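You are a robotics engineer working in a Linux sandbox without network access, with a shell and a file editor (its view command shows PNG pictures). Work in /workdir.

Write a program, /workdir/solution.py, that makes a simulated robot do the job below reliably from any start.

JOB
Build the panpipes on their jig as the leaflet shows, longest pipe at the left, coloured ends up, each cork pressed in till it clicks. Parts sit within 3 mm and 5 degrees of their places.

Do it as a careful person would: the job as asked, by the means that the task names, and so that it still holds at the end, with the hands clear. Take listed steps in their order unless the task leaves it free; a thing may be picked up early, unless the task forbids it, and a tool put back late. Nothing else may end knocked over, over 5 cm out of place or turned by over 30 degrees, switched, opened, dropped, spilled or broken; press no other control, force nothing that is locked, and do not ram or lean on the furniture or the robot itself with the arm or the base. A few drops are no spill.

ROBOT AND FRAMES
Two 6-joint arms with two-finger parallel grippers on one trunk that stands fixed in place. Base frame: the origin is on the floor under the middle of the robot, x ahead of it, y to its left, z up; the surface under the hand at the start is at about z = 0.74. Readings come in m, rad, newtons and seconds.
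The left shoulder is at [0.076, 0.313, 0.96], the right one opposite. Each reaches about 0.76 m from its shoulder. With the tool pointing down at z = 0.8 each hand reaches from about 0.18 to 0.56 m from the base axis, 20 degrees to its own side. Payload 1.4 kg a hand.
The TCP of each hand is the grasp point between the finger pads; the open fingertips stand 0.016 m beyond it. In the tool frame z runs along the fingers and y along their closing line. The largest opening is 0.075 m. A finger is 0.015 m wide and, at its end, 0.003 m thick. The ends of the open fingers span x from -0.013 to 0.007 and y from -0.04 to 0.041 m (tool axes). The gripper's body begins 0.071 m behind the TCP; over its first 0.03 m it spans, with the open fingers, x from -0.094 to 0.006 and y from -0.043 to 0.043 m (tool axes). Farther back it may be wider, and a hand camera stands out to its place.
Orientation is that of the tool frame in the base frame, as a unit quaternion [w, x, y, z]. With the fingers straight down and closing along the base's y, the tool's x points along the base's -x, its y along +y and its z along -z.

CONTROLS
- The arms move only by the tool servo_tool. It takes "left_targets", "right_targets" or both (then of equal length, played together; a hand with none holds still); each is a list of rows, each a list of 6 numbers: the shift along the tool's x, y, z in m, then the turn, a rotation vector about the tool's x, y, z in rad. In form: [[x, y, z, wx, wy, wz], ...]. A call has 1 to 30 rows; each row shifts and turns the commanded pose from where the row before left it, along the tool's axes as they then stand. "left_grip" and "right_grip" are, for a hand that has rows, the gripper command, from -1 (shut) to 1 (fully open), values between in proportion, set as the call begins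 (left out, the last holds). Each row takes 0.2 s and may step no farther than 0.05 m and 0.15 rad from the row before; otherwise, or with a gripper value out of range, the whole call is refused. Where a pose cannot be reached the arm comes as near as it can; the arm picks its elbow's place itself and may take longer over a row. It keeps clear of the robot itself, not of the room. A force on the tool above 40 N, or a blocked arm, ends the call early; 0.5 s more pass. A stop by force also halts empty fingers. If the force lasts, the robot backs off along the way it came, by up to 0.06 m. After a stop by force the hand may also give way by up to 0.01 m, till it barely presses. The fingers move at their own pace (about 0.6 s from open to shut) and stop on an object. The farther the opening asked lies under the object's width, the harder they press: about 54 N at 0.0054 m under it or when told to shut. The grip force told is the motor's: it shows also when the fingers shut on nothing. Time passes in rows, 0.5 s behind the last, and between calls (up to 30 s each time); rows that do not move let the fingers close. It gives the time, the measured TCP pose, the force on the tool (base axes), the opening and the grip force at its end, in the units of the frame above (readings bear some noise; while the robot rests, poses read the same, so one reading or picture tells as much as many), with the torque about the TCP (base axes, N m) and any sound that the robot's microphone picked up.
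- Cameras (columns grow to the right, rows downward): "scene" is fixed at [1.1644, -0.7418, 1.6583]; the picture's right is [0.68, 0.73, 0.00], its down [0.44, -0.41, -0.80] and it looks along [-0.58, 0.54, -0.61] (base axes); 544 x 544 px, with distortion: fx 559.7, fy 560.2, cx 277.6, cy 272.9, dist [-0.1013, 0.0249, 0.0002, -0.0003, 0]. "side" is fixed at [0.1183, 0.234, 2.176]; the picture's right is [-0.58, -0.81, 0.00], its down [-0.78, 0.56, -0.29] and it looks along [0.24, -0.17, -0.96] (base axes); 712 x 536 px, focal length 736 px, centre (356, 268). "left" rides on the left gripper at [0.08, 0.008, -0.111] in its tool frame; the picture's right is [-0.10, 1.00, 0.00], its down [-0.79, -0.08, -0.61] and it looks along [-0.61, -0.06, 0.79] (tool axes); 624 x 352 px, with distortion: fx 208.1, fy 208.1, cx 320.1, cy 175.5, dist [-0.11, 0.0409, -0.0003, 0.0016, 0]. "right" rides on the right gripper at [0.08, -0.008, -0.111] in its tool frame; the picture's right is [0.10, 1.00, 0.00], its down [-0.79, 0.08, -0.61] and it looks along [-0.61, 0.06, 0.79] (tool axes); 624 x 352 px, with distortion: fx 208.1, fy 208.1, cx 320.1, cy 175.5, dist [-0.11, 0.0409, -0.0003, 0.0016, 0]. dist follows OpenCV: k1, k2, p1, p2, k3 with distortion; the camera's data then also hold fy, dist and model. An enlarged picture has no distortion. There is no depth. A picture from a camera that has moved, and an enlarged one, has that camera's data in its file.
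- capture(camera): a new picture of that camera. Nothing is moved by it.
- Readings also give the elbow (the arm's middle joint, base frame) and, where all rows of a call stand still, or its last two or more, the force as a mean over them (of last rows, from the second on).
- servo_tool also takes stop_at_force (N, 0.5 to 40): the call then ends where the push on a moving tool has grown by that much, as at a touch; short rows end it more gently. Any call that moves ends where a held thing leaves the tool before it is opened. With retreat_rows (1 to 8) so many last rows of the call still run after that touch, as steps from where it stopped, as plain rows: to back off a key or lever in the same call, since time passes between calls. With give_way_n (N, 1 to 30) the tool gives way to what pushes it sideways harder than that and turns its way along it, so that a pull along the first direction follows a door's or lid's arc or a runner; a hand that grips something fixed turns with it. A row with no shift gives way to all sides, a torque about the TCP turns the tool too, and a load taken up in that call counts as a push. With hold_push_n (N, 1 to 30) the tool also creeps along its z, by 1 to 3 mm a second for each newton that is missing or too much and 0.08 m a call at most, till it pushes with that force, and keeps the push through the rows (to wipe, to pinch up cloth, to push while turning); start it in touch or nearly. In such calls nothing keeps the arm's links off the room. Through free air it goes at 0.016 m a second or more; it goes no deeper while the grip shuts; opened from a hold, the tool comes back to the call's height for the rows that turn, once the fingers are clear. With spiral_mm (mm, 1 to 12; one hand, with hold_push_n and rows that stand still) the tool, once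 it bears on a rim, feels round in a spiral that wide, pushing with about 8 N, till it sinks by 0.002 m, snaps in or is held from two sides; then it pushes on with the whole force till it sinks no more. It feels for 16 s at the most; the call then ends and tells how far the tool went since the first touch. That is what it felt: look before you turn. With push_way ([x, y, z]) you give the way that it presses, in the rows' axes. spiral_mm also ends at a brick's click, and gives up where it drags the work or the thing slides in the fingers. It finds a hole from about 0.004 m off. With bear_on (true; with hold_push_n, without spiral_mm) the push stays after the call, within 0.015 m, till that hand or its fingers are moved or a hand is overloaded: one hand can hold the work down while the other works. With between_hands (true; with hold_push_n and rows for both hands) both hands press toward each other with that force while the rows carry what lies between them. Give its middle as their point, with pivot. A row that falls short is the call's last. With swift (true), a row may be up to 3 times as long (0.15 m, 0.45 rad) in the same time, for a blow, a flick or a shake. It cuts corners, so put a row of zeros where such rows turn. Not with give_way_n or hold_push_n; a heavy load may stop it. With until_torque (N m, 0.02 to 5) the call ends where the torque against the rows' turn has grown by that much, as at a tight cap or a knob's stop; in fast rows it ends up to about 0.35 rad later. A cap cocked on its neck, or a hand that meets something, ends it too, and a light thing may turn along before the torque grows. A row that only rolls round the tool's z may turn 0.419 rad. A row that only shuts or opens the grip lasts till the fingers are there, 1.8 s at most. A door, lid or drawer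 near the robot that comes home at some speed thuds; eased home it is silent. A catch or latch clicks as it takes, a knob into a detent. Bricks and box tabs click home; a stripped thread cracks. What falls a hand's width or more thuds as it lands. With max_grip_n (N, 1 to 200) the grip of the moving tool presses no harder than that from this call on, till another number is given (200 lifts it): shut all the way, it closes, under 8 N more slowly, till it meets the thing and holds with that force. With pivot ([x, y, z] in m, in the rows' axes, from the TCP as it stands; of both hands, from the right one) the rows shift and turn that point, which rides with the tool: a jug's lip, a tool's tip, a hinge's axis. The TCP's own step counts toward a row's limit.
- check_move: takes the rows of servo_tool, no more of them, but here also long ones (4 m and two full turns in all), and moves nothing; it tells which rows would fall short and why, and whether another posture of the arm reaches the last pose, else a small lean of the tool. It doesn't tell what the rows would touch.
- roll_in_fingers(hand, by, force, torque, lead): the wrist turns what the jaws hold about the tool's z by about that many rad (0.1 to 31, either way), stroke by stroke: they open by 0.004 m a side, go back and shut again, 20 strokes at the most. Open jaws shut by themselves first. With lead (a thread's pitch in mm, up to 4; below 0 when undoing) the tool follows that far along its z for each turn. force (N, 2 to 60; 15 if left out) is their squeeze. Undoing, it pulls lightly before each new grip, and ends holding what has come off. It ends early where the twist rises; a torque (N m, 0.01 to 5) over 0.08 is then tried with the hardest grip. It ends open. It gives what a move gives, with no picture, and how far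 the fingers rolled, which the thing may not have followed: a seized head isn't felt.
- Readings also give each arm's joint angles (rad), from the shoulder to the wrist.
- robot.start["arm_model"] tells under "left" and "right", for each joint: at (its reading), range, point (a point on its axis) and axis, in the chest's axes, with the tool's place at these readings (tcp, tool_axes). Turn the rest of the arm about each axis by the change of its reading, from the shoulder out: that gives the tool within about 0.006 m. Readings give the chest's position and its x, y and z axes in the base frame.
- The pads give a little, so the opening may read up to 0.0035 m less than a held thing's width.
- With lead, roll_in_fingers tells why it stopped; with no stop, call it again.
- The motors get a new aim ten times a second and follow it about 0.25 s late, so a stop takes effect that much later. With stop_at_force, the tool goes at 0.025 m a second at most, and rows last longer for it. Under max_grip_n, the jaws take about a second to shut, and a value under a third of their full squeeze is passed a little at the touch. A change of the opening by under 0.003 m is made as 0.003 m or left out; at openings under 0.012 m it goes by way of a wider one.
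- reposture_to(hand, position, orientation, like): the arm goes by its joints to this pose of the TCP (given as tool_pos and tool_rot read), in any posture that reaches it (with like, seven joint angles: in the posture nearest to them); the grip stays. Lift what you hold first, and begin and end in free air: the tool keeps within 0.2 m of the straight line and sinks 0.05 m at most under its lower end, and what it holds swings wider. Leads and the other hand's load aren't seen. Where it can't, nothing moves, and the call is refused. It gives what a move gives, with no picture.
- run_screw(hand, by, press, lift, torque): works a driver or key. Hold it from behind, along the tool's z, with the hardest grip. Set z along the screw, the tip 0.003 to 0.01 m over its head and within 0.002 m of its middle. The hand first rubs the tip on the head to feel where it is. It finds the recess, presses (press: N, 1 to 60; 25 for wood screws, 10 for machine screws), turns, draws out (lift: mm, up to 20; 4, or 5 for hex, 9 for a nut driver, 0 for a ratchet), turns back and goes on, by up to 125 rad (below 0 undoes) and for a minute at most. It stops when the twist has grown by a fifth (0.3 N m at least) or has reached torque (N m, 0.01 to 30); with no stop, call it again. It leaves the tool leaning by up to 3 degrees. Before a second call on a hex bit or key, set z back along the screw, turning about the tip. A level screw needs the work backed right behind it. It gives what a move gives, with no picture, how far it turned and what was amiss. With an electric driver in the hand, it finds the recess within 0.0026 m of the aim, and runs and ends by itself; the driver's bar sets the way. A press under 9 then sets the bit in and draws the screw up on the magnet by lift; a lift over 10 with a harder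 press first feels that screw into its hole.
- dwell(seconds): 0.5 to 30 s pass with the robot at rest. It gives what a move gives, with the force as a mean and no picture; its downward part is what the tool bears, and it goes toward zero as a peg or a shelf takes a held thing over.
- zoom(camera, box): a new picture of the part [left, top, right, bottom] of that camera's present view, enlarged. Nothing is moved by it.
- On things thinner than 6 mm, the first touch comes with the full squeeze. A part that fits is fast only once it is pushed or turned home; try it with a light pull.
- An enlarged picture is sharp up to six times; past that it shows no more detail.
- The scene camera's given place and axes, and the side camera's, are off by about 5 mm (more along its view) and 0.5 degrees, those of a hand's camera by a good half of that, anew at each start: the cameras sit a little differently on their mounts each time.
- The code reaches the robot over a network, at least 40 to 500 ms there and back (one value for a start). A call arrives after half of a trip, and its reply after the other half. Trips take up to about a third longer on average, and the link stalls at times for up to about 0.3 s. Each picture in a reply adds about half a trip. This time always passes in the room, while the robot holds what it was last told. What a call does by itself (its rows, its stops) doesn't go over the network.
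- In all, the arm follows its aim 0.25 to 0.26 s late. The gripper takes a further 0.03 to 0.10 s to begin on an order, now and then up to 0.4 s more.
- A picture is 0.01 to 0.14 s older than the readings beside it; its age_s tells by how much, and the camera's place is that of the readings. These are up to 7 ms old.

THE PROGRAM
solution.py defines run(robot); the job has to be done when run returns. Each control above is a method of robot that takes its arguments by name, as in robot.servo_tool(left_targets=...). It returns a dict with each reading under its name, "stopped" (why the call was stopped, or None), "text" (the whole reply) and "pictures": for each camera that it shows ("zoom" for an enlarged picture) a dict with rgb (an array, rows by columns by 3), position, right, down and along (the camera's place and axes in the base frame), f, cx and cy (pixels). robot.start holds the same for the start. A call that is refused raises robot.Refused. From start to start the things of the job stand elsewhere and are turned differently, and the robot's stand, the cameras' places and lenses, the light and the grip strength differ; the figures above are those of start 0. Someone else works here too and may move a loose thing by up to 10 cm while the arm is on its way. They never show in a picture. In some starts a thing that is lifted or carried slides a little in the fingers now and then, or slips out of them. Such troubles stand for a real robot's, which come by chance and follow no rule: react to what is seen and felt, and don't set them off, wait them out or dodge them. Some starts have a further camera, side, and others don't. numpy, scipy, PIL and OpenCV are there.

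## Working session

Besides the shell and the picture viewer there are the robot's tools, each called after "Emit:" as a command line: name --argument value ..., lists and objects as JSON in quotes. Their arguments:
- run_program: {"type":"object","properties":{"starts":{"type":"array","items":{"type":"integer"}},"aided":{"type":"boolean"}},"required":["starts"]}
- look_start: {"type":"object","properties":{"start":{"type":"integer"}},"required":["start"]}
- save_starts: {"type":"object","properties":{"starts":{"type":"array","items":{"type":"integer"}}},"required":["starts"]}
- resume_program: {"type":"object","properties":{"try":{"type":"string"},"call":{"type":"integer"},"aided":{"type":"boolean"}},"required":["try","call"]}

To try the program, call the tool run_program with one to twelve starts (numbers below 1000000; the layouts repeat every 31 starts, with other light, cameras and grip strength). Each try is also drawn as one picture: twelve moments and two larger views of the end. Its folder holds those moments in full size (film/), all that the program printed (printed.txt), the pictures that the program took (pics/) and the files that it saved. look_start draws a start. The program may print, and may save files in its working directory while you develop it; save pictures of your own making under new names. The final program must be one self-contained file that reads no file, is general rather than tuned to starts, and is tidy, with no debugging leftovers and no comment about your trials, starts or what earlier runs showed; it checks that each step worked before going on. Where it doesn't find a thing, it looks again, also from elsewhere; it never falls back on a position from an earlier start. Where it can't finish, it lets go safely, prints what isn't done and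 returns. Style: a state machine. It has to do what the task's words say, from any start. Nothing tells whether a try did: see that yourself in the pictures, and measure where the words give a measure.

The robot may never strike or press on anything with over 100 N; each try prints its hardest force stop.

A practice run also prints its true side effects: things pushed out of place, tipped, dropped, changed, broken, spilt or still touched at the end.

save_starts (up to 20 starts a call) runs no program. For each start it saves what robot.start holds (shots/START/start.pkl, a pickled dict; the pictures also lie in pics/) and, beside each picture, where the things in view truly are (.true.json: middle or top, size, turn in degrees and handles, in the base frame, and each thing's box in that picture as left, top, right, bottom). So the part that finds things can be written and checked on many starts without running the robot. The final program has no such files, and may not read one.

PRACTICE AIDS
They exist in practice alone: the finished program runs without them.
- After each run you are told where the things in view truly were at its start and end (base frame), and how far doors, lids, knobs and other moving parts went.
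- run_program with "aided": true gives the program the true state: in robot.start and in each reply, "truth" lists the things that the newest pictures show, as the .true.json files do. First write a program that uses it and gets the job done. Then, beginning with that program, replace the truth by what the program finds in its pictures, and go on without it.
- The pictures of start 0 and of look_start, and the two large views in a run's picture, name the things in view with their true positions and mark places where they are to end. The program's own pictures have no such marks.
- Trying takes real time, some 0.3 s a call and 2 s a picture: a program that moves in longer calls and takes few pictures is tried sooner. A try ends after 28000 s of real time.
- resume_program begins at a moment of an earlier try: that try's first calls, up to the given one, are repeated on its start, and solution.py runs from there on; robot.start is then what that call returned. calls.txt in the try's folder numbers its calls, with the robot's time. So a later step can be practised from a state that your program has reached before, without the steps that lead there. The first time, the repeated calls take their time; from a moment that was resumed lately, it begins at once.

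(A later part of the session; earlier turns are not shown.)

```bash
cd /workdir && cat src/20_shape* src/30_things*
```

```text
# ---------------------------------------------------------------- shapes

PAINTED = 2


class Shape:
    """A rigid thing: convex solids, balls that fill it, and samples of the edges that show in pictures.

    Sizes are given in mm. An edge sample is a row of: centre, tangent, the normals of the two faces
    that meet there, rounding radius, kind (+-1 for a cylinder's outline, or PAINTED), weight.
    tint weighs the logarithms of red, green and blue so that the thing stands out from the table by 1.
    """

    def __init__(self, step=2.5, tint=None):
        self.step, self.tint = step, tint
        self.edges = np.zeros((0, 15))
        self.planes, self.first_plane = np.zeros((0, 4)), []
        self.solids = np.zeros((0, 7))
        self.balls = np.zeros((0, 4))
        self.low, self.high = np.full(3, np.inf), np.full(3, -np.inf)

    def _add_edges(self, centres, tangents, n1, n2, radius=0.0, kind=0, weight=1.0):
        if weight > 0:
            n = len(centres)
            vectors = [np.broadcast_to(v, (n, 3)) for v in (centres * MM, tangents, n1, n2)]
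            rows = np.hstack(vectors + [np.tile([radius * MM, kind, weight], (n, 1))])
            self.edges = np.vstack([self.edges, rows])

    def line(self, a, b, n1, n2, **how):
        a, b = np.asarray(a, float), np.asarray(b, float)
        n = max(1, int(norm(b - a) / self.step + 0.37))
        self._add_edges(a + np.outer((np.arange(n) + 0.5) / n, b - a), unit(b - a), n1, n2, **how)

    def print_on(self, corners, normal, weight=1.0):
        """A convex patch of another colour on a face."""
        corners = np.asarray(corners, float)
        for a, b in zip(corners, np.roll(corners, -1, 0)):
            inward = unit(np.cross(normal, b - a))
            inward *= np.sign(inward @ (corners.mean(0) - a))
            self.line(a, b, normal, inward, kind=PAINTED, weight=weight)

    def hull(self, corners):
        corners = np.asarray(corners, float) * MM
        planes = ConvexHull(corners).equations
        planes = planes[np.unique(planes.round(5), axis=0, return_index=True)[1]]
        self.first_plane.append(len(self.planes))
        self.planes = np.vstack([self.planes, planes])
        self.low, self.high = np.minimum(self.low, corners.min(0)), np.maximum(self.high, corners.max(0))
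        return self

    def box_edges(self, low, high, rounding, weight=(1, 1, 1), foot=0.4, hollow=False):
        """The edges of an upright box, or of the hollow of a sleeve; weight is by the edges' direction.

        The bottom edges, which lie in shade, count by the factor foot.
        """
        middle, half = (low + high) / 2, (high - low) / 2
        flip = np.array([-1, -1, 1]) if hollow else np.ones(3)
        inner = half - rounding * flip
        for k, s, t in itertools.product(range(2 if hollow else 3), (-1, 1), (-1, 1)):
            along, n1, n2 = np.eye(3)[k], s * np.eye(3)[k - 1], t * np.eye(3)[k - 2]
            centre = middle + (n1 + n2) * inner
            self.line(centre - along * (half - rounding), centre + along * (half - rounding), n1 * flip, n2 * flip,
                      radius=rounding, weight=weight[k] * (foot if min(n1[2], n2[2]) < 0 else 1))

    def box(self, low, high, rounding=0.0, weight=1.0, foot=0.4):
        low, high = np.minimum(low, high).astype(float), np.maximum(low, high).astype(float)
        middle, half = (low + high) / 2, (high - low) / 2
        self.box_edges(low, high, rounding, [weight] * 3, foot)
        self.solids = np.vstack([self.solids, np.r_[middle, half, 0] * MM])
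        return self.hull(middle + np.array(list(itertools.product((-1, 1), repeat=3))) * (half - 0.3 * rounding))

    def circle(self, x, y, z, r, n1=(0, 1), n2=(0, 1), weight=1.0):
        """A level circle; the faces' normals are given as (outward, upward)."""
        n = max(8, int(2 * np.pi * r / self.step + 0.37))
        turn = (np.arange(n) + 0.5) * 2 * np.pi / n
        out = np.c_[np.cos(turn), np.sin(turn), np.zeros(n)]
        self._add_edges(np.array([x, y, z]) + r * out, np.cross(EZ, out),
                        out * n1[0] + EZ * n1[1], out * n2[0] + EZ * n2[1], weight=weight)

    def round(self, x, y, r, low, high, chamfer=(0.0, 0.0), weight=1.0, ends=(1.0, 1.0)):
        """An upright cylinder with chamfers at its bottom and top; ends weighs the edges there."""
        for side in (-1, 1):
            self.line((x, y, low + chamfer[0]), (x, y, high - chamfer[1]), EZ, EZ, radius=r, kind=side, weight=weight)
        rings = []
        for z, c, up, w in zip((low, high), chamfer, (-1, 1), ends):
            slope = unit([1, up]) if c else (0, up)
            self.circle(x, y, z - up * c, r, (1, 0), slope, weight * w)
            if c:
                self.circle(x, y, z, r - c, slope, (0, up), weight * w)
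            rings.append((z - up * c / 2, r - 0.1))
        self.solids = np.vstack([self.solids, np.array([x, y, (low + high) / 2, 0, 0, (high - low) / 2, r]) * MM])
        turn = np.arange(16) * np.pi / 8
        return self.hull([(x + q * np.cos(a), y + q * np.sin(a), z) for z, q in rings for a in turn])

    def fill(self, low, high, radius, gap):
        """Balls that stand for a box (or a line) in clearance checks."""
        axes = [np.linspace(a, b, int(np.ceil(abs(b - a) / gap)) + 1) for a, b in zip(low, high)]
        centres = np.array(list(itertools.product(*axes)))
        self.balls = np.vstack([self.balls, np.c_[centres, np.full(len(centres), radius)] * MM])
        return self

    def corners(self):
        return np.array(list(itertools.product(*zip(self.low, self.high))))

    def outline(self, eye):
        """Edge points, tangents, outward directions (zero at creases), weights and which of them can show."""
        e = self.edges
        centre, tangent, n1, n2 = e[:, 0:3], e[:, 3:6], e[:, 6:9], e[:, 9:12]
        radius, kind, weight = e[:, 12:13], e[:, 13:14], e[:, 14]
        view = unit(eye - centre)
        facing = (n1 * view).sum(1)
        front1, front2 = facing > 0, (n2 * view).sum(1) > 0
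        across, bisector = unit(np.cross(tangent, view)), unit(n1 + n2)
        tube, painted = np.abs(kind[:, 0]) == 1, kind[:, 0] == PAINTED
        rim = ~painted & (tube | (front1 != front2))
        outward = across * np.where(tube[:, None], kind, np.sign((across * bisector).sum(1, keepdims=True)))
        points = centre + radius * np.where(rim[:, None], outward, bisector)
        crease = (kind[:, 0] == 0) & front1 & front2 & (radius[:, 0] < 1.3 * MM)
        weight = weight * np.where(painted, np.clip(3 * facing - 0.5, 0, 1), np.where(rim, 1, 0.35))
        outward = np.where(painted[:, None], n2, outward * rim[:, None])
        return points, tangent, outward, weight, rim | crease | (painted & (weight > 0))

    def hides(self, points, eye, margin):
        """Which points the solids, grown by margin, hide from the eye."""
        normals, offsets = self.planes[:, :3], self.planes[:, 3] - margin
        at_point, at_eye = points @ normals.T + offsets, eye @ normals.T + offsets
        cut = at_point / np.where(at_point == at_eye, 1e-12, at_point - at_eye)
        enter = np.maximum.reduceat(np.where(at_point > 0, np.where(at_eye > 0, 2, cut), 0), self.first_plane, 1)
        leave = np.minimum.reduceat(np.where((at_point <= 0) & (at_eye > 0), cut, 1), self.first_plane, 1)
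        return (enter < leave).any(1)

    def distance(self, points):
        """Each point's distance from the boxes and cylinders; negative inside."""
        beyond = np.abs(points[:, None] - self.solids[:, :3]) - self.solids[:, 3:6]
        x, y, z = beyond[..., 0], beyond[..., 1], beyond[..., 2]
        level = np.hypot(np.maximum(x, 0), np.maximum(y, 0)) + np.minimum(np.maximum(x, y), 0) - self.solids[:, 6]
        return (np.hypot(np.maximum(level, 0), np.maximum(z, 0)) + np.minimum(np.maximum(level, z), 0)).min(1)


def hidden(points, eye, bodies, margin=0.0):
    """Which points one of the bodies (shape, pose) hides from the eye."""
    result = np.zeros(len(points), bool)
    rays = points - eye
    for shape, T in bodies:
        middle = apply(T, (shape.low + shape.high) / 2) - eye
        nearest = rays * np.clip(rays @ middle / (rays * rays).sum(1), 0, 1)[:, None]
        near = ~result & (np.linalg.norm(nearest - middle, axis=1) < norm(shape.high - shape.low) / 2 + 3 * MM)
        if near.any():
            back = inv(T)
            result[near] = shape.hides(apply(back, points[near]), apply(back, eye), margin)
    return result


def gaps_to(shape, poses, bodies):
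    """For each of a shape's poses: its least distance from the bodies, below zero where it would lie inside one."""
    centres = apply(poses, shape.balls[:, :3]).reshape(-1, 3)
    gaps = np.full(len(centres), 1.0)
    for body, T in bodies:
        local = apply(inv(T), centres)
        near = np.flatnonzero(((local > body.low - 0.05) & (local < body.high + 0.05)).all(1))
        if len(near):
            gaps[near] = np.minimum(gaps[near], body.distance(local[near]))
    return (gaps.reshape(len(poses), -1) - shape.balls[:, 3]).min(1, initial=1.0)


# ---------------------------------------------------------------- the things of the job (mm)

TABLE, NEAR_EDGE = 0.74, 0.18
YELLOW, RED, BLUE = (-8.0, 16.0, -8.0), (3.0, -4.8, 1.8), (-2.8, 0.0, 2.8)
PITCH = 21.0
JIG_TOP, SEAT_TOP, LIP_TOP, PEG_TOP, POST_TOP = 20.0, 30.0, 33.4, 50.0, 62.0
BAND_LENGTH, BAND_WIDTH, BAND_HEIGHT, BAND_WALL, TAB_HEIGHT = 174.0, 27.0, 16.0, 3.0, 7.0
PIPE_LENGTHS = (172, 154, 138, 117, 105, 90, 81, 73)
PIPE_RADIUS, BORE = 9.0, 6.45
CORK_HEAD, CORK_STEM = 13.0, 9.0
STAND_TOP, STAND_PEG, BLOCK_TOP = 12.0, 34.0, 18.0
LEAFLET_LEAN = 25 * DEG
STAND_PEGS = ((52, 0), (52, -52), (52, 52), (0, 52), (0, -52), (-52, 0), (-52, -52), (-52, 52))
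BLOCK_HOLES = [(x, y) for x in (-47, 0, 47) for y in (-47, 0, 47) if x or y]


def peg_offset(k):
    """Where peg k (0 is the leftmost) stands along the jig, in mm."""
    return (3.5 - k) * PITCH


def make_jig():
    s = Shape()
    s.box((-34.7, -124, 0), (34.7, 124, JIG_TOP), 2.5, foot=0.15)
    for k in range(8):
        s.round(0, peg_offset(k), 6, JIG_TOP, PEG_TOP, (0, 2), ends=(0.4, 1))
    for e in (-1, 1):
        s.box((-20, e * 83.4, JIG_TOP), (20, e * 108, SEAT_TOP), 1)
        s.box((-20, e * 87.5, SEAT_TOP), (20, e * 92.5, LIP_TOP), 0.7, weight=0.3)
        for f in (-1, 1):
            s.box((f * 14, e * 83.5, SEAT_TOP), (f * 20, e * 87.5, LIP_TOP), 0.7, weight=0.3)
        s.round(0, e * 100, 4.95, SEAT_TOP, POST_TOP, (0, 1), ends=(0.2, 1))
        s.box((-10, e * 124, 0), (10, e * 145, 2), weight=0).round(0, e * 135, 4.5, 2, 5, weight=0)
        s.print_on([(-35.1, e * y, z) for y, z in ((49.8, 4.1), (100.2, 4.1), (100.2, 15.7), (49.8, 15.7))], -EX, 1.4)
    return s


def make_band(tint, tabs):
    """A band, about its middle, with its length along y."""
    s = Shape(2.5, tint)
    w, l, h, t = BAND_WIDTH / 2, BAND_LENGTH / 2, BAND_HEIGHT / 2, BAND_WALL
    outer, inner = np.array([w, l, h]), np.array([w - t, l - t, h])
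    s.box_edges(-outer, outer, 0.8, (3, 1, 3), 0.7)
    s.box_edges(-inner, inner, 0.8, (3, 0.8, 3), 0.7, hollow=True)
    for e in (-1, 1):
        s.box((e * (w - t), -l, -h), (e * w, l, h), 0.8, weight=0).box((-w, e * (l - t), -h), (w, e * l, h), 0.8, weight=0)
        s.fill((e * (w - 4), 4 - l, -4), (e * (w - 4), l - 4, 4), 4, 14)
        if tabs:
            s.box((-7, e * (l - 2), -h), (7, e * 107, TAB_HEIGHT - h), 0.8, weight=1.5, foot=0.7)
            s.fill((-3.5, e * 94, 3.5 - h), (3.5, e * 103.5, 3.5 - h), 3.5, 10)
        x = e * (w + 0.25)
        for z in (-5.5, 5.5):
            s.print_on([(x, -83.5, z - 0.8), (x, 83.5, z - 0.8), (x, 83.5, z + 0.8), (x, -83.5, z + 0.8)], e * EX, 0.3)
        for y in np.arange(-7, 8) * 11.14:
            s.print_on([(x, y - 4.9, 0), (x, y, 4.2), (x, y + 4.9, 0), (x, y, -4.2)], e * EX, 0.5)
    return s


def make_pipe(length):
    """A pipe, about its bottom end, with its coloured ring near the top."""
    s = Shape(2.0, YELLOW)
    s.round(0, 0, PIPE_RADIUS, 0, length, weight=0.6, ends=(2.5, 3))
    s.circle(0, 0, length, BORE, weight=4)
    s.circle(0, 0, 0, BORE, (0, -1), (0, -1), weight=4)
    for below in (4.8, 12.8):
        s.circle(0, 0, length - below, PIPE_RADIUS, (1, 0), (1, 0), weight=4)
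    return s.fill((0, 0, 6), (0, 0, length - 6), PIPE_RADIUS, 9)


def make_cork():
    """A cork, about the underside of its head, with the stem downward."""
    s = Shape(1.2, YELLOW)
    s.round(0, 0, PIPE_RADIUS, 0, CORK_HEAD, (0.8, 0.8)).round(0, 0, 6, -CORK_STEM, 0, (0.8, 0), ends=(1, 0.3))
    return s.fill((0, 0, 6.5), (0, 0, 6.5), 9, 1).fill((0, 0, -4), (0, 0, -4), 6, 1)


def make_stand(pipes=()):
    """The stand with these pipes on it, as one shape."""
    s = Shape(3.0, YELLOW if pipes else None).box((-67, -67, 0), (67, 67, STAND_TOP), 2, weight=0.5, foot=0.3)
    for k, (x, y) in enumerate(STAND_PEGS):
        if k not in pipes:
            s.round(x, y, 4.5, STAND_TOP, STAND_TOP + STAND_PEG, weight=0)
            continue
        top = STAND_TOP + PIPE_LENGTHS[k]
        s.round(x, y, PIPE_RADIUS, STAND_TOP, top, ends=(0.3, 1.5)).fill((x, y, 40), (x, y, top - 25), 9, 60)
        s.circle(x, y, top, BORE, weight=3)
        for below in (4.8, 12.8):
            s.circle(x, y, top - below, PIPE_RADIUS, (1, 0), (1, 0), weight=3)
    return s


def make_leaflet():
    """The sheet on its easel, about the middle of its lower edge. Its size varies: it is seen by its foot, and given room."""
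    s = Shape(5.0, BLUE).box((1, -255, 0), (4, 255, 340), weight=0)
    s.line((0, -210, 0), (0, 210, 0), -EX, -EZ)
    for e in (-1, 1):
        s.line((0, e * 210, 0), (0, e * 210, 70), -EX, e * EY, weight=0.7)
    return s.fill((0, -170, 25), (0, 170, 25), 5, 50)


def make_block():
    s = Shape().box((-65, -65, 0), (65, 65, BLOCK_TOP), 0.3, foot=0.3)
    for x, y in BLOCK_HOLES:
        s.circle(x, y, BLOCK_TOP, 6.6, weight=4)
    return s


JIG, STAND, BLOCK, LEAFLET, CORK = make_jig(), make_stand(), make_block(), make_leaflet(), make_cork()
PLAIN_BAND, STRAP_BAND = make_band(RED, False), make_band(BLUE, True)
PIPES = [make_pipe(length) for length in PIPE_LENGTHS]
```

```bash
cd /workdir && cat src/40_vision* src/50_belief*
```

```text
# ---------------------------------------------------------------- pictures and edge fitting

CLEAR_EDGE, ENOUGH_SEEN, OVERLAP = 0.035, 15, 0.006


class View:
    """A picture with its camera; blinds() gives the robot's own bodies as (shape, pose).

    A view with a frame takes its pose from what is believed about that frame.
    """

    def __init__(self, picture, frame=None, blinds=list):
        self.rgb = np.asarray(picture["rgb"])
        axes = np.array([picture["right"], picture["down"], picture["along"]], float).T
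        self.pose = pose(Rotation.from_matrix(axes).as_matrix(), picture["position"])
        self.f, self.fy = picture["f"], picture.get("fy", picture["f"])
        self.centre = np.array([picture["cx"], picture["cy"]]) - 0.5
        self.lens = picture.get("dist")
        self.size = np.array(self.rgb.shape[1::-1])
        self.frame, self.blinds = frame, blinds
        self._cache = {}

    def update(self):
        self.pose = self.frame.pose
        return self

    def _cached(self, key, make):
        if key not in self._cache:
            self._cache[key] = make()
        return self._cache[key]

    def to_pixels(self, local):
        """Pixels of points given in the camera's frame."""
        depth = np.maximum(local[..., 2], 1e-3)
        x, y = local[..., 0] / depth, local[..., 1] / depth
        if self.lens is not None:
            k1, k2, p1, p2, k3 = self.lens
            r2 = np.minimum(x * x + y * y, 4.0)
            gain = 1 + r2 * (k1 + r2 * (k2 + r2 * k3))
            x, y = (x * gain + 2 * p1 * x * y + p2 * (r2 + 2 * x * x),
                    y * gain + 2 * p2 * x * y + p1 * (r2 + 2 * y * y))
        return np.stack([x * self.f, y * self.fy], -1) + self.centre

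    def project(self, points):
        return self.to_pixels(apply(inv(self.pose), points))

    def inside(self, pixels, border=3):
        return ((pixels > border) & (pixels < self.size - 1 - border)).all(-1)

    def covered(self, points, others=()):
        """Which points the robot or one of the other bodies hides."""
        eye = self.pose[:3, 3]
        return hidden(points, eye, self.blinds(), 1.2 * MM) | hidden(points, eye, others, -0.2 * MM)

    def tinted(self, tint):
        """Per pixel: how strongly it has the tint."""
        def make():
            logs = np.log(cv2.GaussianBlur(self.rgb.astype(np.float32), (0, 0), 0.8) + 12)
            return logs @ np.float32(tint)
        return self._cached(("tinted", tint), make)

    def stands_out(self, tint):
        """Per pixel, from 0 to 1: how far it stands out from the table by the tint."""
        def make():
            image = self.tinted(tint)
            return np.clip(image - ndimage.median_filter(image[::12, ::12], 17).repeat(12, 0).repeat(12, 1)
                           [:image.shape[0], :image.shape[1]] - 0.4, 0, 1)
        return self._cached(("stands out", tint), make)

    def gradients(self):
        """Gradients of brightness, yellowness and warmth, relative to the light round about."""
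        def make():
            image = cv2.GaussianBlur(self.rgb.astype(np.float32), (0, 0), 0.6)
            light = cv2.GaussianBlur(image, (0, 0), 7) + 15
            mix = np.float32([[1 / 3, 1 / 3, 1 / 3], [-1.1, 2.2, -1.1], [0.6, 0, -0.6]])
            return [cv2.transform(cv2.Scharr(image, cv2.CV_32F, dx, 1 - dx) / (32 * light), mix) for dx in (1, 0)]
        return self._cached("gradients", make)

    def edge_strength(self, pixels, normals):
        """How strongly an edge with the given normal shows at each pixel."""
        gx, gy = (sample(g, pixels) for g in self.gradients())
        nx, ny = normals[:, None, None, 0], normals[:, None, None, 1]
        across = ((gx * nx + gy * ny) ** 2).sum(-1)
        along = ((gx * ny - gy * nx) ** 2).sum(-1)
        return np.sqrt(across) * (across / (across + along + 1e-9)) ** 2

    def edge_maps(self, blur, tint):
        """How near each pixel is to a clear edge: 8 maps by its normal, then 16 for edges where the tint ends."""
        def spread_out(strength):
            disc = cv2.getStructuringElement(cv2.MORPH_ELLIPSE, (2 * blur + 1, 2 * blur + 1))
            near = cv2.GaussianBlur(cv2.dilate(strength, disc), (0, 0), 0.5 * blur + 0.3)
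            return near - 0.7 * cv2.blur(near, (25, 25))

        def directed():
            gx, gy = (cv2.GaussianBlur(g, (0, 0), 0.6) for g in self.gradients())
            xx, xy, yy = (gx * gx).sum(-1), (gx * gy).sum(-1), (gy * gy).sum(-1)
            total = xx + yy + 1e-9
            clear = total / (total + CLEAR_EDGE ** 2)
            return [clear * ((c * c * xx + 2 * c * s * xy + s * s * yy) / total) ** 5 for c, s in COMPASS[:8]]

        def make():
            plain = self._cached("directed", directed)
            maps = list(self._cached(("plain", blur), lambda: [spread_out(m) for m in plain]))
            if tint:
                image = cv2.GaussianBlur(self.tinted(tint), (0, 0), 0.8)
                fx, fy = (cv2.Scharr(image, cv2.CV_32F, dx, 1 - dx) / -9 for dx in (1, 0))
                maps += [spread_out(plain[k % 8] * np.clip(c * fx + s * fy, 0.15, 1)) for k, (c, s) in enumerate(COMPASS)]
            return np.array(maps)
        return self._cached(("maps", blur, tint), make)


COMPASS = np.float32([(np.cos(a), np.sin(a)) for a in np.arange(16) * np.pi / 8])


def sample(image, pixels):
    return cv2.remap(image, pixels.astype(np.float32), None, cv2.INTER_LINEAR, borderMode=cv2.BORDER_REPLICATE)


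class Outline:
    """The visible edge samples of a shape in one view, with their pixel motion per step of its pose."""

    def __init__(self, view, shape, T, others=(), border=3, limit=900):
        eye = view.pose[:3, 3]
        points, tangents, outward, weights, keep = shape.outline(apply(inv(T), eye))
        keep = np.flatnonzero(keep & view.inside(view.project(apply(T, points)), border))
        keep = keep[np.linspace(0, len(keep) - 1, min(len(keep), limit)).astype(int)]
        self.in_frame = float(weights[keep].sum())
        keep = keep[~hidden(apply(T, points[keep]), eye, [(shape, T)], -0.25 * MM)]
        keep = keep[~view.covered(apply(T, points[keep]), others)]
        self.view, self.tint, self.index, self.points = view, shape.tint, keep, points[keep]
        world = apply(T, self.points)
        self.pixels = view.project(world)
        moves = np.stack([view.project(world + 1e-5 * axis) - self.pixels for axis in T[:3, :3].T], -1) / 1e-5
        along, out = ((moves @ v[keep][..., None])[..., 0] for v in (tangents, outward))
        normals = unit(along[:, ::-1] * [1, -1])
        self.normals = normals * np.where((normals * out).sum(1) < 0, -1, 1)[:, None]
        scale = view.f / np.linalg.norm(world - eye, axis=1)
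        self.weights = weights[keep] * np.minimum(1, 1.5 * np.linalg.norm(along, axis=1) / scale)
        self.moves = np.concatenate([moves, np.cross(self.points[:, None], moves)], -1)
        self.slopes = (self.normals[:, None] @ self.moves)[:, 0]
        self.rim = outward[keep].any(1)
        self.signed = self.rim & (shape.tint is not None)
        if self.signed.any():
            beside = apply(T, self.points + 0.7 * MM * outward[keep])
            alike = [(shape, T)] + [(s, X) for s, X in others if s.tint == shape.tint]
            backed = hidden(beside + 0.2 * unit(beside - eye), eye, alike) & (shape.edges[keep, 13] != PAINTED)
            self.signed &= ~backed
            self.weights = self.weights * np.where(backed, 0.5, 1)

    def peaks(self, reach):
        """Offsets along each normal, and the strength of the edge crests found there."""
        offsets = np.arange(-reach - 2, reach + 2.1, 0.5)
        pixels = self.pixels[:, None] + offsets[:, None] * self.normals[:, None]
        tracks = [pixels + k * self.normals[:, None, ::-1] * [1, -1] for k in (-1.2, 0, 1.2)]
        strength = sum(self.view.edge_strength(track, self.normals) for track in tracks) / 3
        before, here, after = strength[:, 2:-6], strength[:, 4:-4], strength[:, 6:-2]
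        crest = (here > strength[:, 3:-5]) & (here >= strength[:, 5:-3])
        fine = np.clip(0.5 * (before - after) / np.minimum(before - 2 * here + after, -1e-9), -0.5, 0.5)
        clear = crest * here ** 2 / (here ** 2 + CLEAR_EDGE ** 2)
        if self.tint:
            tint = sum(sample(self.view.tinted(self.tint), track) for track in tracks) / 3
            clear = clear * np.where(self.signed[:, None], np.clip(1.3 * (tint[:, :-8] - tint[:, 8:]), 0.15, 1), 1)
        return offsets[4:-4] + fine, clear

    def rate(self, pixels, blur):
        """For trial positions (trials, samples, 2) of the samples: the weighted sum of their nearness to edges."""
        at = (pixels + 0.5).astype(int)
        compass = np.round(np.arctan2(self.normals[:, 1], self.normals[:, 0]) * 8 / np.pi).astype(int)
        x, y = (np.clip(at[..., k], 0, self.view.size[k] - 1) for k in (0, 1))
        near = self.view.edge_maps(blur, self.tint)[np.where(self.signed, 8 + compass % 16, compass % 8), y, x]
        return (near * (x == at[..., 0]) * (y == at[..., 1])) @ self.weights


class Fit:
    """A fitted pose, its covariance, the share of the outline found on edges, and how much was in view."""

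    def __init__(self, T, cov, share=0.0, seen=0.0):
        self.pose, self.cov, self.share, self.seen = T, cov, share, seen
        self.merit = share * seen / (seen + 8)
        self.accepted = False

    def __bool__(self):
        return self.accepted

    def reaches(self, share):
        return bool(self.share >= share and self.seen >= ENOUGH_SEEN)


def match_edges(offsets, strength, expected, width):
    """Soft choice among the crests on each normal: (offset, confidence)."""
    votes = strength * np.exp(-0.5 * ((offsets - expected[:, None]) / width) ** 2)
    total = votes.sum(1)
    return (votes * offsets).sum(1) / (total + 1e-9), total / (total + 0.2)


def refine(shape, T, views, cov, others=(), anchor=None, widths=(2.5, 1.5, 0.9)):
    """Pull a shape's outline onto the nearest edges; cov is the uncertainty of the pose anchor.

    A seventh unknown lets the whole outline swell or shrink a little, as blur and shading make it do.
    """
    anchor = T if anchor is None else anchor
    stiffness = np.linalg.inv(linalg.block_diag(cov, 0.4 ** 2))
    for width in widths:
        outlines = [o for o in (Outline(v, shape, T, others) for v in views) if len(o.index)]
        if sum(len(o.index) for o in outlines) < 8:
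            return Fit(anchor, cov)
        offsets, strength = (np.vstack(x) for x in zip(*[o.peaks(int(3 * width) + 1) for o in outlines]))
        slopes = np.vstack([np.c_[o.slopes, o.rim] for o in outlines])
        weights = np.concatenate([o.weights for o in outlines])
        trust = weights * min(0.5, 40 / weights.sum()) / (0.6 * width) ** 2
        drift, step = np.r_[to_step(inv(anchor) @ T), 0], np.zeros(7)
        for _ in range(8):
            found, sure = match_edges(offsets, strength, slopes @ step, width)
            information = slopes.T @ (slopes * (trust * sure)[:, None]) + stiffness
            step = np.linalg.solve(information, slopes.T @ (trust * sure * found) - stiffness @ drift)
        T = T @ to_pose(step[:6])
    on_edge = (strength * np.exp(-0.5 * (offsets - (slopes @ step)[:, None]) ** 2)).max(1)
    share = float(weights @ np.minimum(1, on_edge * 1.5) / weights.sum())
    return Fit(T, np.linalg.inv(information)[:6, :6], share, float(weights.sum()))


def best_apart(places, values, count, apart):
    """Indices of the highest values whose places lie apart from each other."""
    chosen = []
    for k in np.argsort(-values)[:3000]:
        if not chosen or np.linalg.norm(places[chosen] - places[k], axis=1).min() > apart:
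            chosen.append(k)
            if len(chosen) == count:
                break
    return np.array(chosen, int)


def search(shape, T, views, cov, others=(), tries=3):
    """Find a shape anywhere within the uncertainty cov of its pose T, then refine it."""
    rng = np.random.default_rng(0)
    outlines = [o for o in (Outline(v, shape, T, others, border=-25, limit=260) for v in views) if len(o.index)]
    if sum(len(o.index) for o in outlines) < 8:
        return Fit(T, cov)
    root = np.linalg.cholesky(cov)
    motion = np.vstack([o.slopes for o in outlines]) @ root
    pixels, axes = np.linalg.eigh(motion.T @ motion / len(motion))
    pixels, root = np.sqrt(np.maximum(pixels, 1e-6)), root @ axes

    def score(samples, blur):
        steps = samples @ root.T
        total = sum(o.rate(o.pixels + np.tensordot(steps, o.moves, (1, 2)), blur) for o in outlines)
        return total / sum(o.weights.sum() for o in outlines) - 0.002 * (samples ** 2).sum(1)

    samples = rng.normal(size=(int(np.clip(np.prod(1 + pixels / 1.5) * 6, 100, 8000)), 6)) * 1.15
    samples[0] = 0
    samples = samples[best_apart(samples * pixels, score(samples, 3), min(24, len(samples) // 20), 3.0)]
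    for blur, stride in ((3, 4.0), (3, 3.0), (3, 2.0), (1, 1.5), (1, 1.0), (1, 0.6)):
        moved = samples[:, None] + rng.normal(size=(len(samples), 60, 6)) * np.minimum(0.6, stride / pixels)
        moved[:, 0] = samples
        values = score(moved.reshape(-1, 6), blur).reshape(len(samples), -1)
        samples, values = moved[np.arange(len(samples)), values.argmax(1)], values.max(1)
    fits = [refine(shape, T @ to_pose(root @ samples[k]), views, cov, others, anchor=T)
            for k in best_apart(samples * pixels, values, tries, 2.0)
            if values[k] >= values.max() - 0.2 * abs(values.max())]
    return max(fits, key=lambda fit: fit.share)


def sweep(shape, stances, views, region, step, count, others=(), tile=0.1):
    """The likeliest poses of a shape that rests in one of the stances, anywhere in a region (x0, x1, y0, y1)."""
    x, y = np.meshgrid(np.arange(region[0], region[1], step), np.arange(region[2], region[3], step))
    grid = np.c_[x.ravel(), y.ravel(), np.zeros(x.size)]
    tiles = np.floor((grid[:, :2] - grid[0, :2]) / tile) @ (1, 1000)
    core = shape.balls[np.linspace(0, len(shape.balls) - 1, min(len(shape.balls), 9)).astype(int), :3]
    shown = [unexplained(v, shape.tint, others) for v in views] if shape.tint else []
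    found = []
    for stance in stances:
        colour = np.zeros(len(grid))
        for view, image in zip(views, shown):
            colour += sample(image, view.project(grid[:, None] + apply(stance, core))).mean(1) / len(views)
        likely = colour > max(0.2, np.sort(colour)[-min(len(colour), 150 * count)]) if shown else colour == 0
        for key in np.unique(tiles[likely]):
            index = np.flatnonzero(likely & (tiles == key))
            middle = grid[index].mean(0)
            total, weight = 0.0, 1e-9
            for view in views:
                o = Outline(view, shape, shift(middle) @ stance, others, limit=110)
                total = total + o.rate(view.project(grid[index, None] + apply(stance, o.points)), 3)
                weight += o.weights.sum() + 0.15 * o.in_frame + 2
            values = total / weight + 0.2 * colour[index]
            found += [(values[k], shift(grid[index[k]]) @ stance) for k in np.argsort(-values)[:25]]
    if not found:
        return []
    values, poses = (np.array(column) for column in zip(*found))
    middles = apply(poses, (shape.low + shape.high)[None] / 2)[:, 0]
    return list(poses[best_apart(middles, values - (gaps_to(shape, poses, others) < -OVERLAP), count, 3 * step)])


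def unexplained(view, tint, others):
    """Where the view shows the tint, apart from where the known bodies of that tint are."""
    image = view.stands_out(tint).copy()
    for shape, T in others:
        if shape.tint == tint or shape.tint is None and tint == YELLOW:
            for centre, half, radius in zip(shape.solids[:, :3], shape.solids[:, 3:6], shape.solids[:, 6]):
                if shape.tint or radius or shape is not BLOCK:
                    corners = centre + (half + [radius, radius, 0]) * list(itertools.product((-1, 1), repeat=3))
                    pixels = np.clip(view.project(apply(T, corners)), -5000, 5000).astype(np.int32)
                    cv2.fillConvexPoly(image, cv2.convexHull(pixels), 0.0)
    return image


# ---------------------------------------------------------------- what is believed about the world

class Frame:
    """An estimated pose, given in its parent's frame."""

    def __init__(self, parent=None, local=None):
        self.parent, self.local, self.index = parent, local, None

    @property
    def pose(self):
        return self.parent.pose @ self.local if self.parent else self.local

    def slopes(self):
        return np.eye(6)

    def correct(self, change):
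        self.local = self.local @ to_pose(change)


class Chain(Frame):
    """An arm's joints. Their true angles differ from the read ones by an offset and by sag under weight.

    The first joint bears no weight; in place of sag it has backlash.
    """

    DOUBT = np.diag(np.r_[1.0, 1.0, 1.0, 2.5, 2.5, 2.0, 0.1, 0.2, 0.3, 0.7, 0.7, 0.0] + 0.01) ** 2 * DEG ** 2
    BACKLASH, BACKLASH_DOUBT = 0.13 * DEG, np.diag(np.eye(12)[6] * 0.06 * DEG) ** 2
    MASSES = ((1, (0, 0, 0.13), 1.4), (2, (0.12, 0, 0.05), 1.0), (3, (0.07, 0, 0.04), 0.45),
              (4, (0.03, 0, 0), 0.4), (5, (0.08, 0, 0), 0.75))

    def __init__(self, hand, T):
        super().__init__()
        self.hand, self.errors = hand, np.zeros(12)
        self.read_q = joint_angles(hand, T)[0]
        self.read(T)

    def loads(self, q):
        """The torque of the arm's weight on each joint."""
        frames = link_poses(self.hand, q)
        return np.array([sum(np.cross(apply(frames[i], at) - frames[j][:3, 3], -9.81 * mass * EZ)
                             for i, at, mass in self.MASSES if i >= j) @ (frames[j][:3, :3] @ JOINT_AXES[j])
                         for j in range(6)])

    def bias(self, q):
        return self.errors[:6] + self.errors[6:] * self.loads(q)

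    def read(self, T, swings=()):
        """Take in a reading; swings are the angles that the first joint went through on the way."""
        q = joint_angles(self.hand, T)[0]
        for step in np.diff(np.r_[self.read_q[0], swings, q[0]]):
            self.errors[6] = np.clip(self.errors[6] - step, -self.BACKLASH, self.BACKLASH)
        self.read_q, self.levers = q, self.loads(q) + np.eye(6)[0]
        self.correct(np.zeros(12))

    def slopes(self):
        axes = np.array([adjoint(inv(self.local) @ F)[:, 3:] @ axis for F, axis in zip(self.frames, JOINT_AXES)]).T
        return np.hstack([axes, axes * self.levers])

    def correct(self, change):
        self.errors += change
        self.q = self.read_q + self.errors[:6] + self.errors[6:] * self.levers
        self.frames = link_poses(self.hand, self.q)
        self.local = self.frames[6]


class Belief:
    """The joint uncertainty of all frames: a Kalman filter over their small errors."""

    def __init__(self):
        self.cov, self.frames = np.zeros((0, 0)), []

    def restart(self, frame, cov):
        """Give a frame this uncertainty, independent of all else."""
        if frame.index is None:
            frame.index = slice(len(self.cov), len(self.cov) + len(cov))
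            self.cov = np.pad(self.cov, (0, len(cov)))
            self.frames.append(frame)
        self.loosen(frame, cov, keep=0.0)

    def loosen(self, frame, cov, keep=1.0):
        """Add to a frame's uncertainty, after scaling its present errors by keep."""
        self.cov[frame.index] *= np.reshape(keep, (-1, 1))
        self.cov[:, frame.index] *= keep
        self.cov[frame.index, frame.index] += cov

    def slopes(self, frame):
        result, carry = np.zeros((6, len(self.cov))), np.eye(6)
        while frame:
            result[:, frame.index] += carry @ frame.slopes()
            carry, frame = carry @ adjoint(inv(frame.local)), frame.parent
        return result

    def relation(self, frame, other):
        """How one frame's pose, as seen from another, depends on the errors; and its covariance."""
        slopes = self.slopes(frame) - adjoint(inv(frame.pose) @ other.pose) @ self.slopes(other)
        return slopes, slopes @ self.cov @ slopes.T

    def absorb(self, slopes, before, step, after):
        """Take in that a relation has moved by step, and that its covariance has shrunk from before to after."""
        gain = self.cov @ slopes.T @ np.linalg.inv(before)
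        change = gain @ step
        self.cov -= gain @ (before - after) @ gain.T
        self.cov = (self.cov + self.cov.T) / 2
        for frame in self.frames:
            if frame.local is not None:
                frame.correct(change[frame.index])


class Thing(Frame):
    """Something on the table, with the stances in which it can rest there. It is known while it has a local pose."""

    def __init__(self, name, shape, stances, step=0.005):
        super().__init__()
        self.name, self.shape, self.stances, self.step = name, shape, stances, step
        self.berth, self.last_seen = None, None

    @property
    def known(self):
        return self.local is not None and (not isinstance(self.parent, Thing) or self.parent.known)

    @property
    def middle(self):
        return apply(self.pose, (self.shape.low + self.shape.high) / 2)

    def corners(self):
        return apply(self.pose, self.shape.corners())
```

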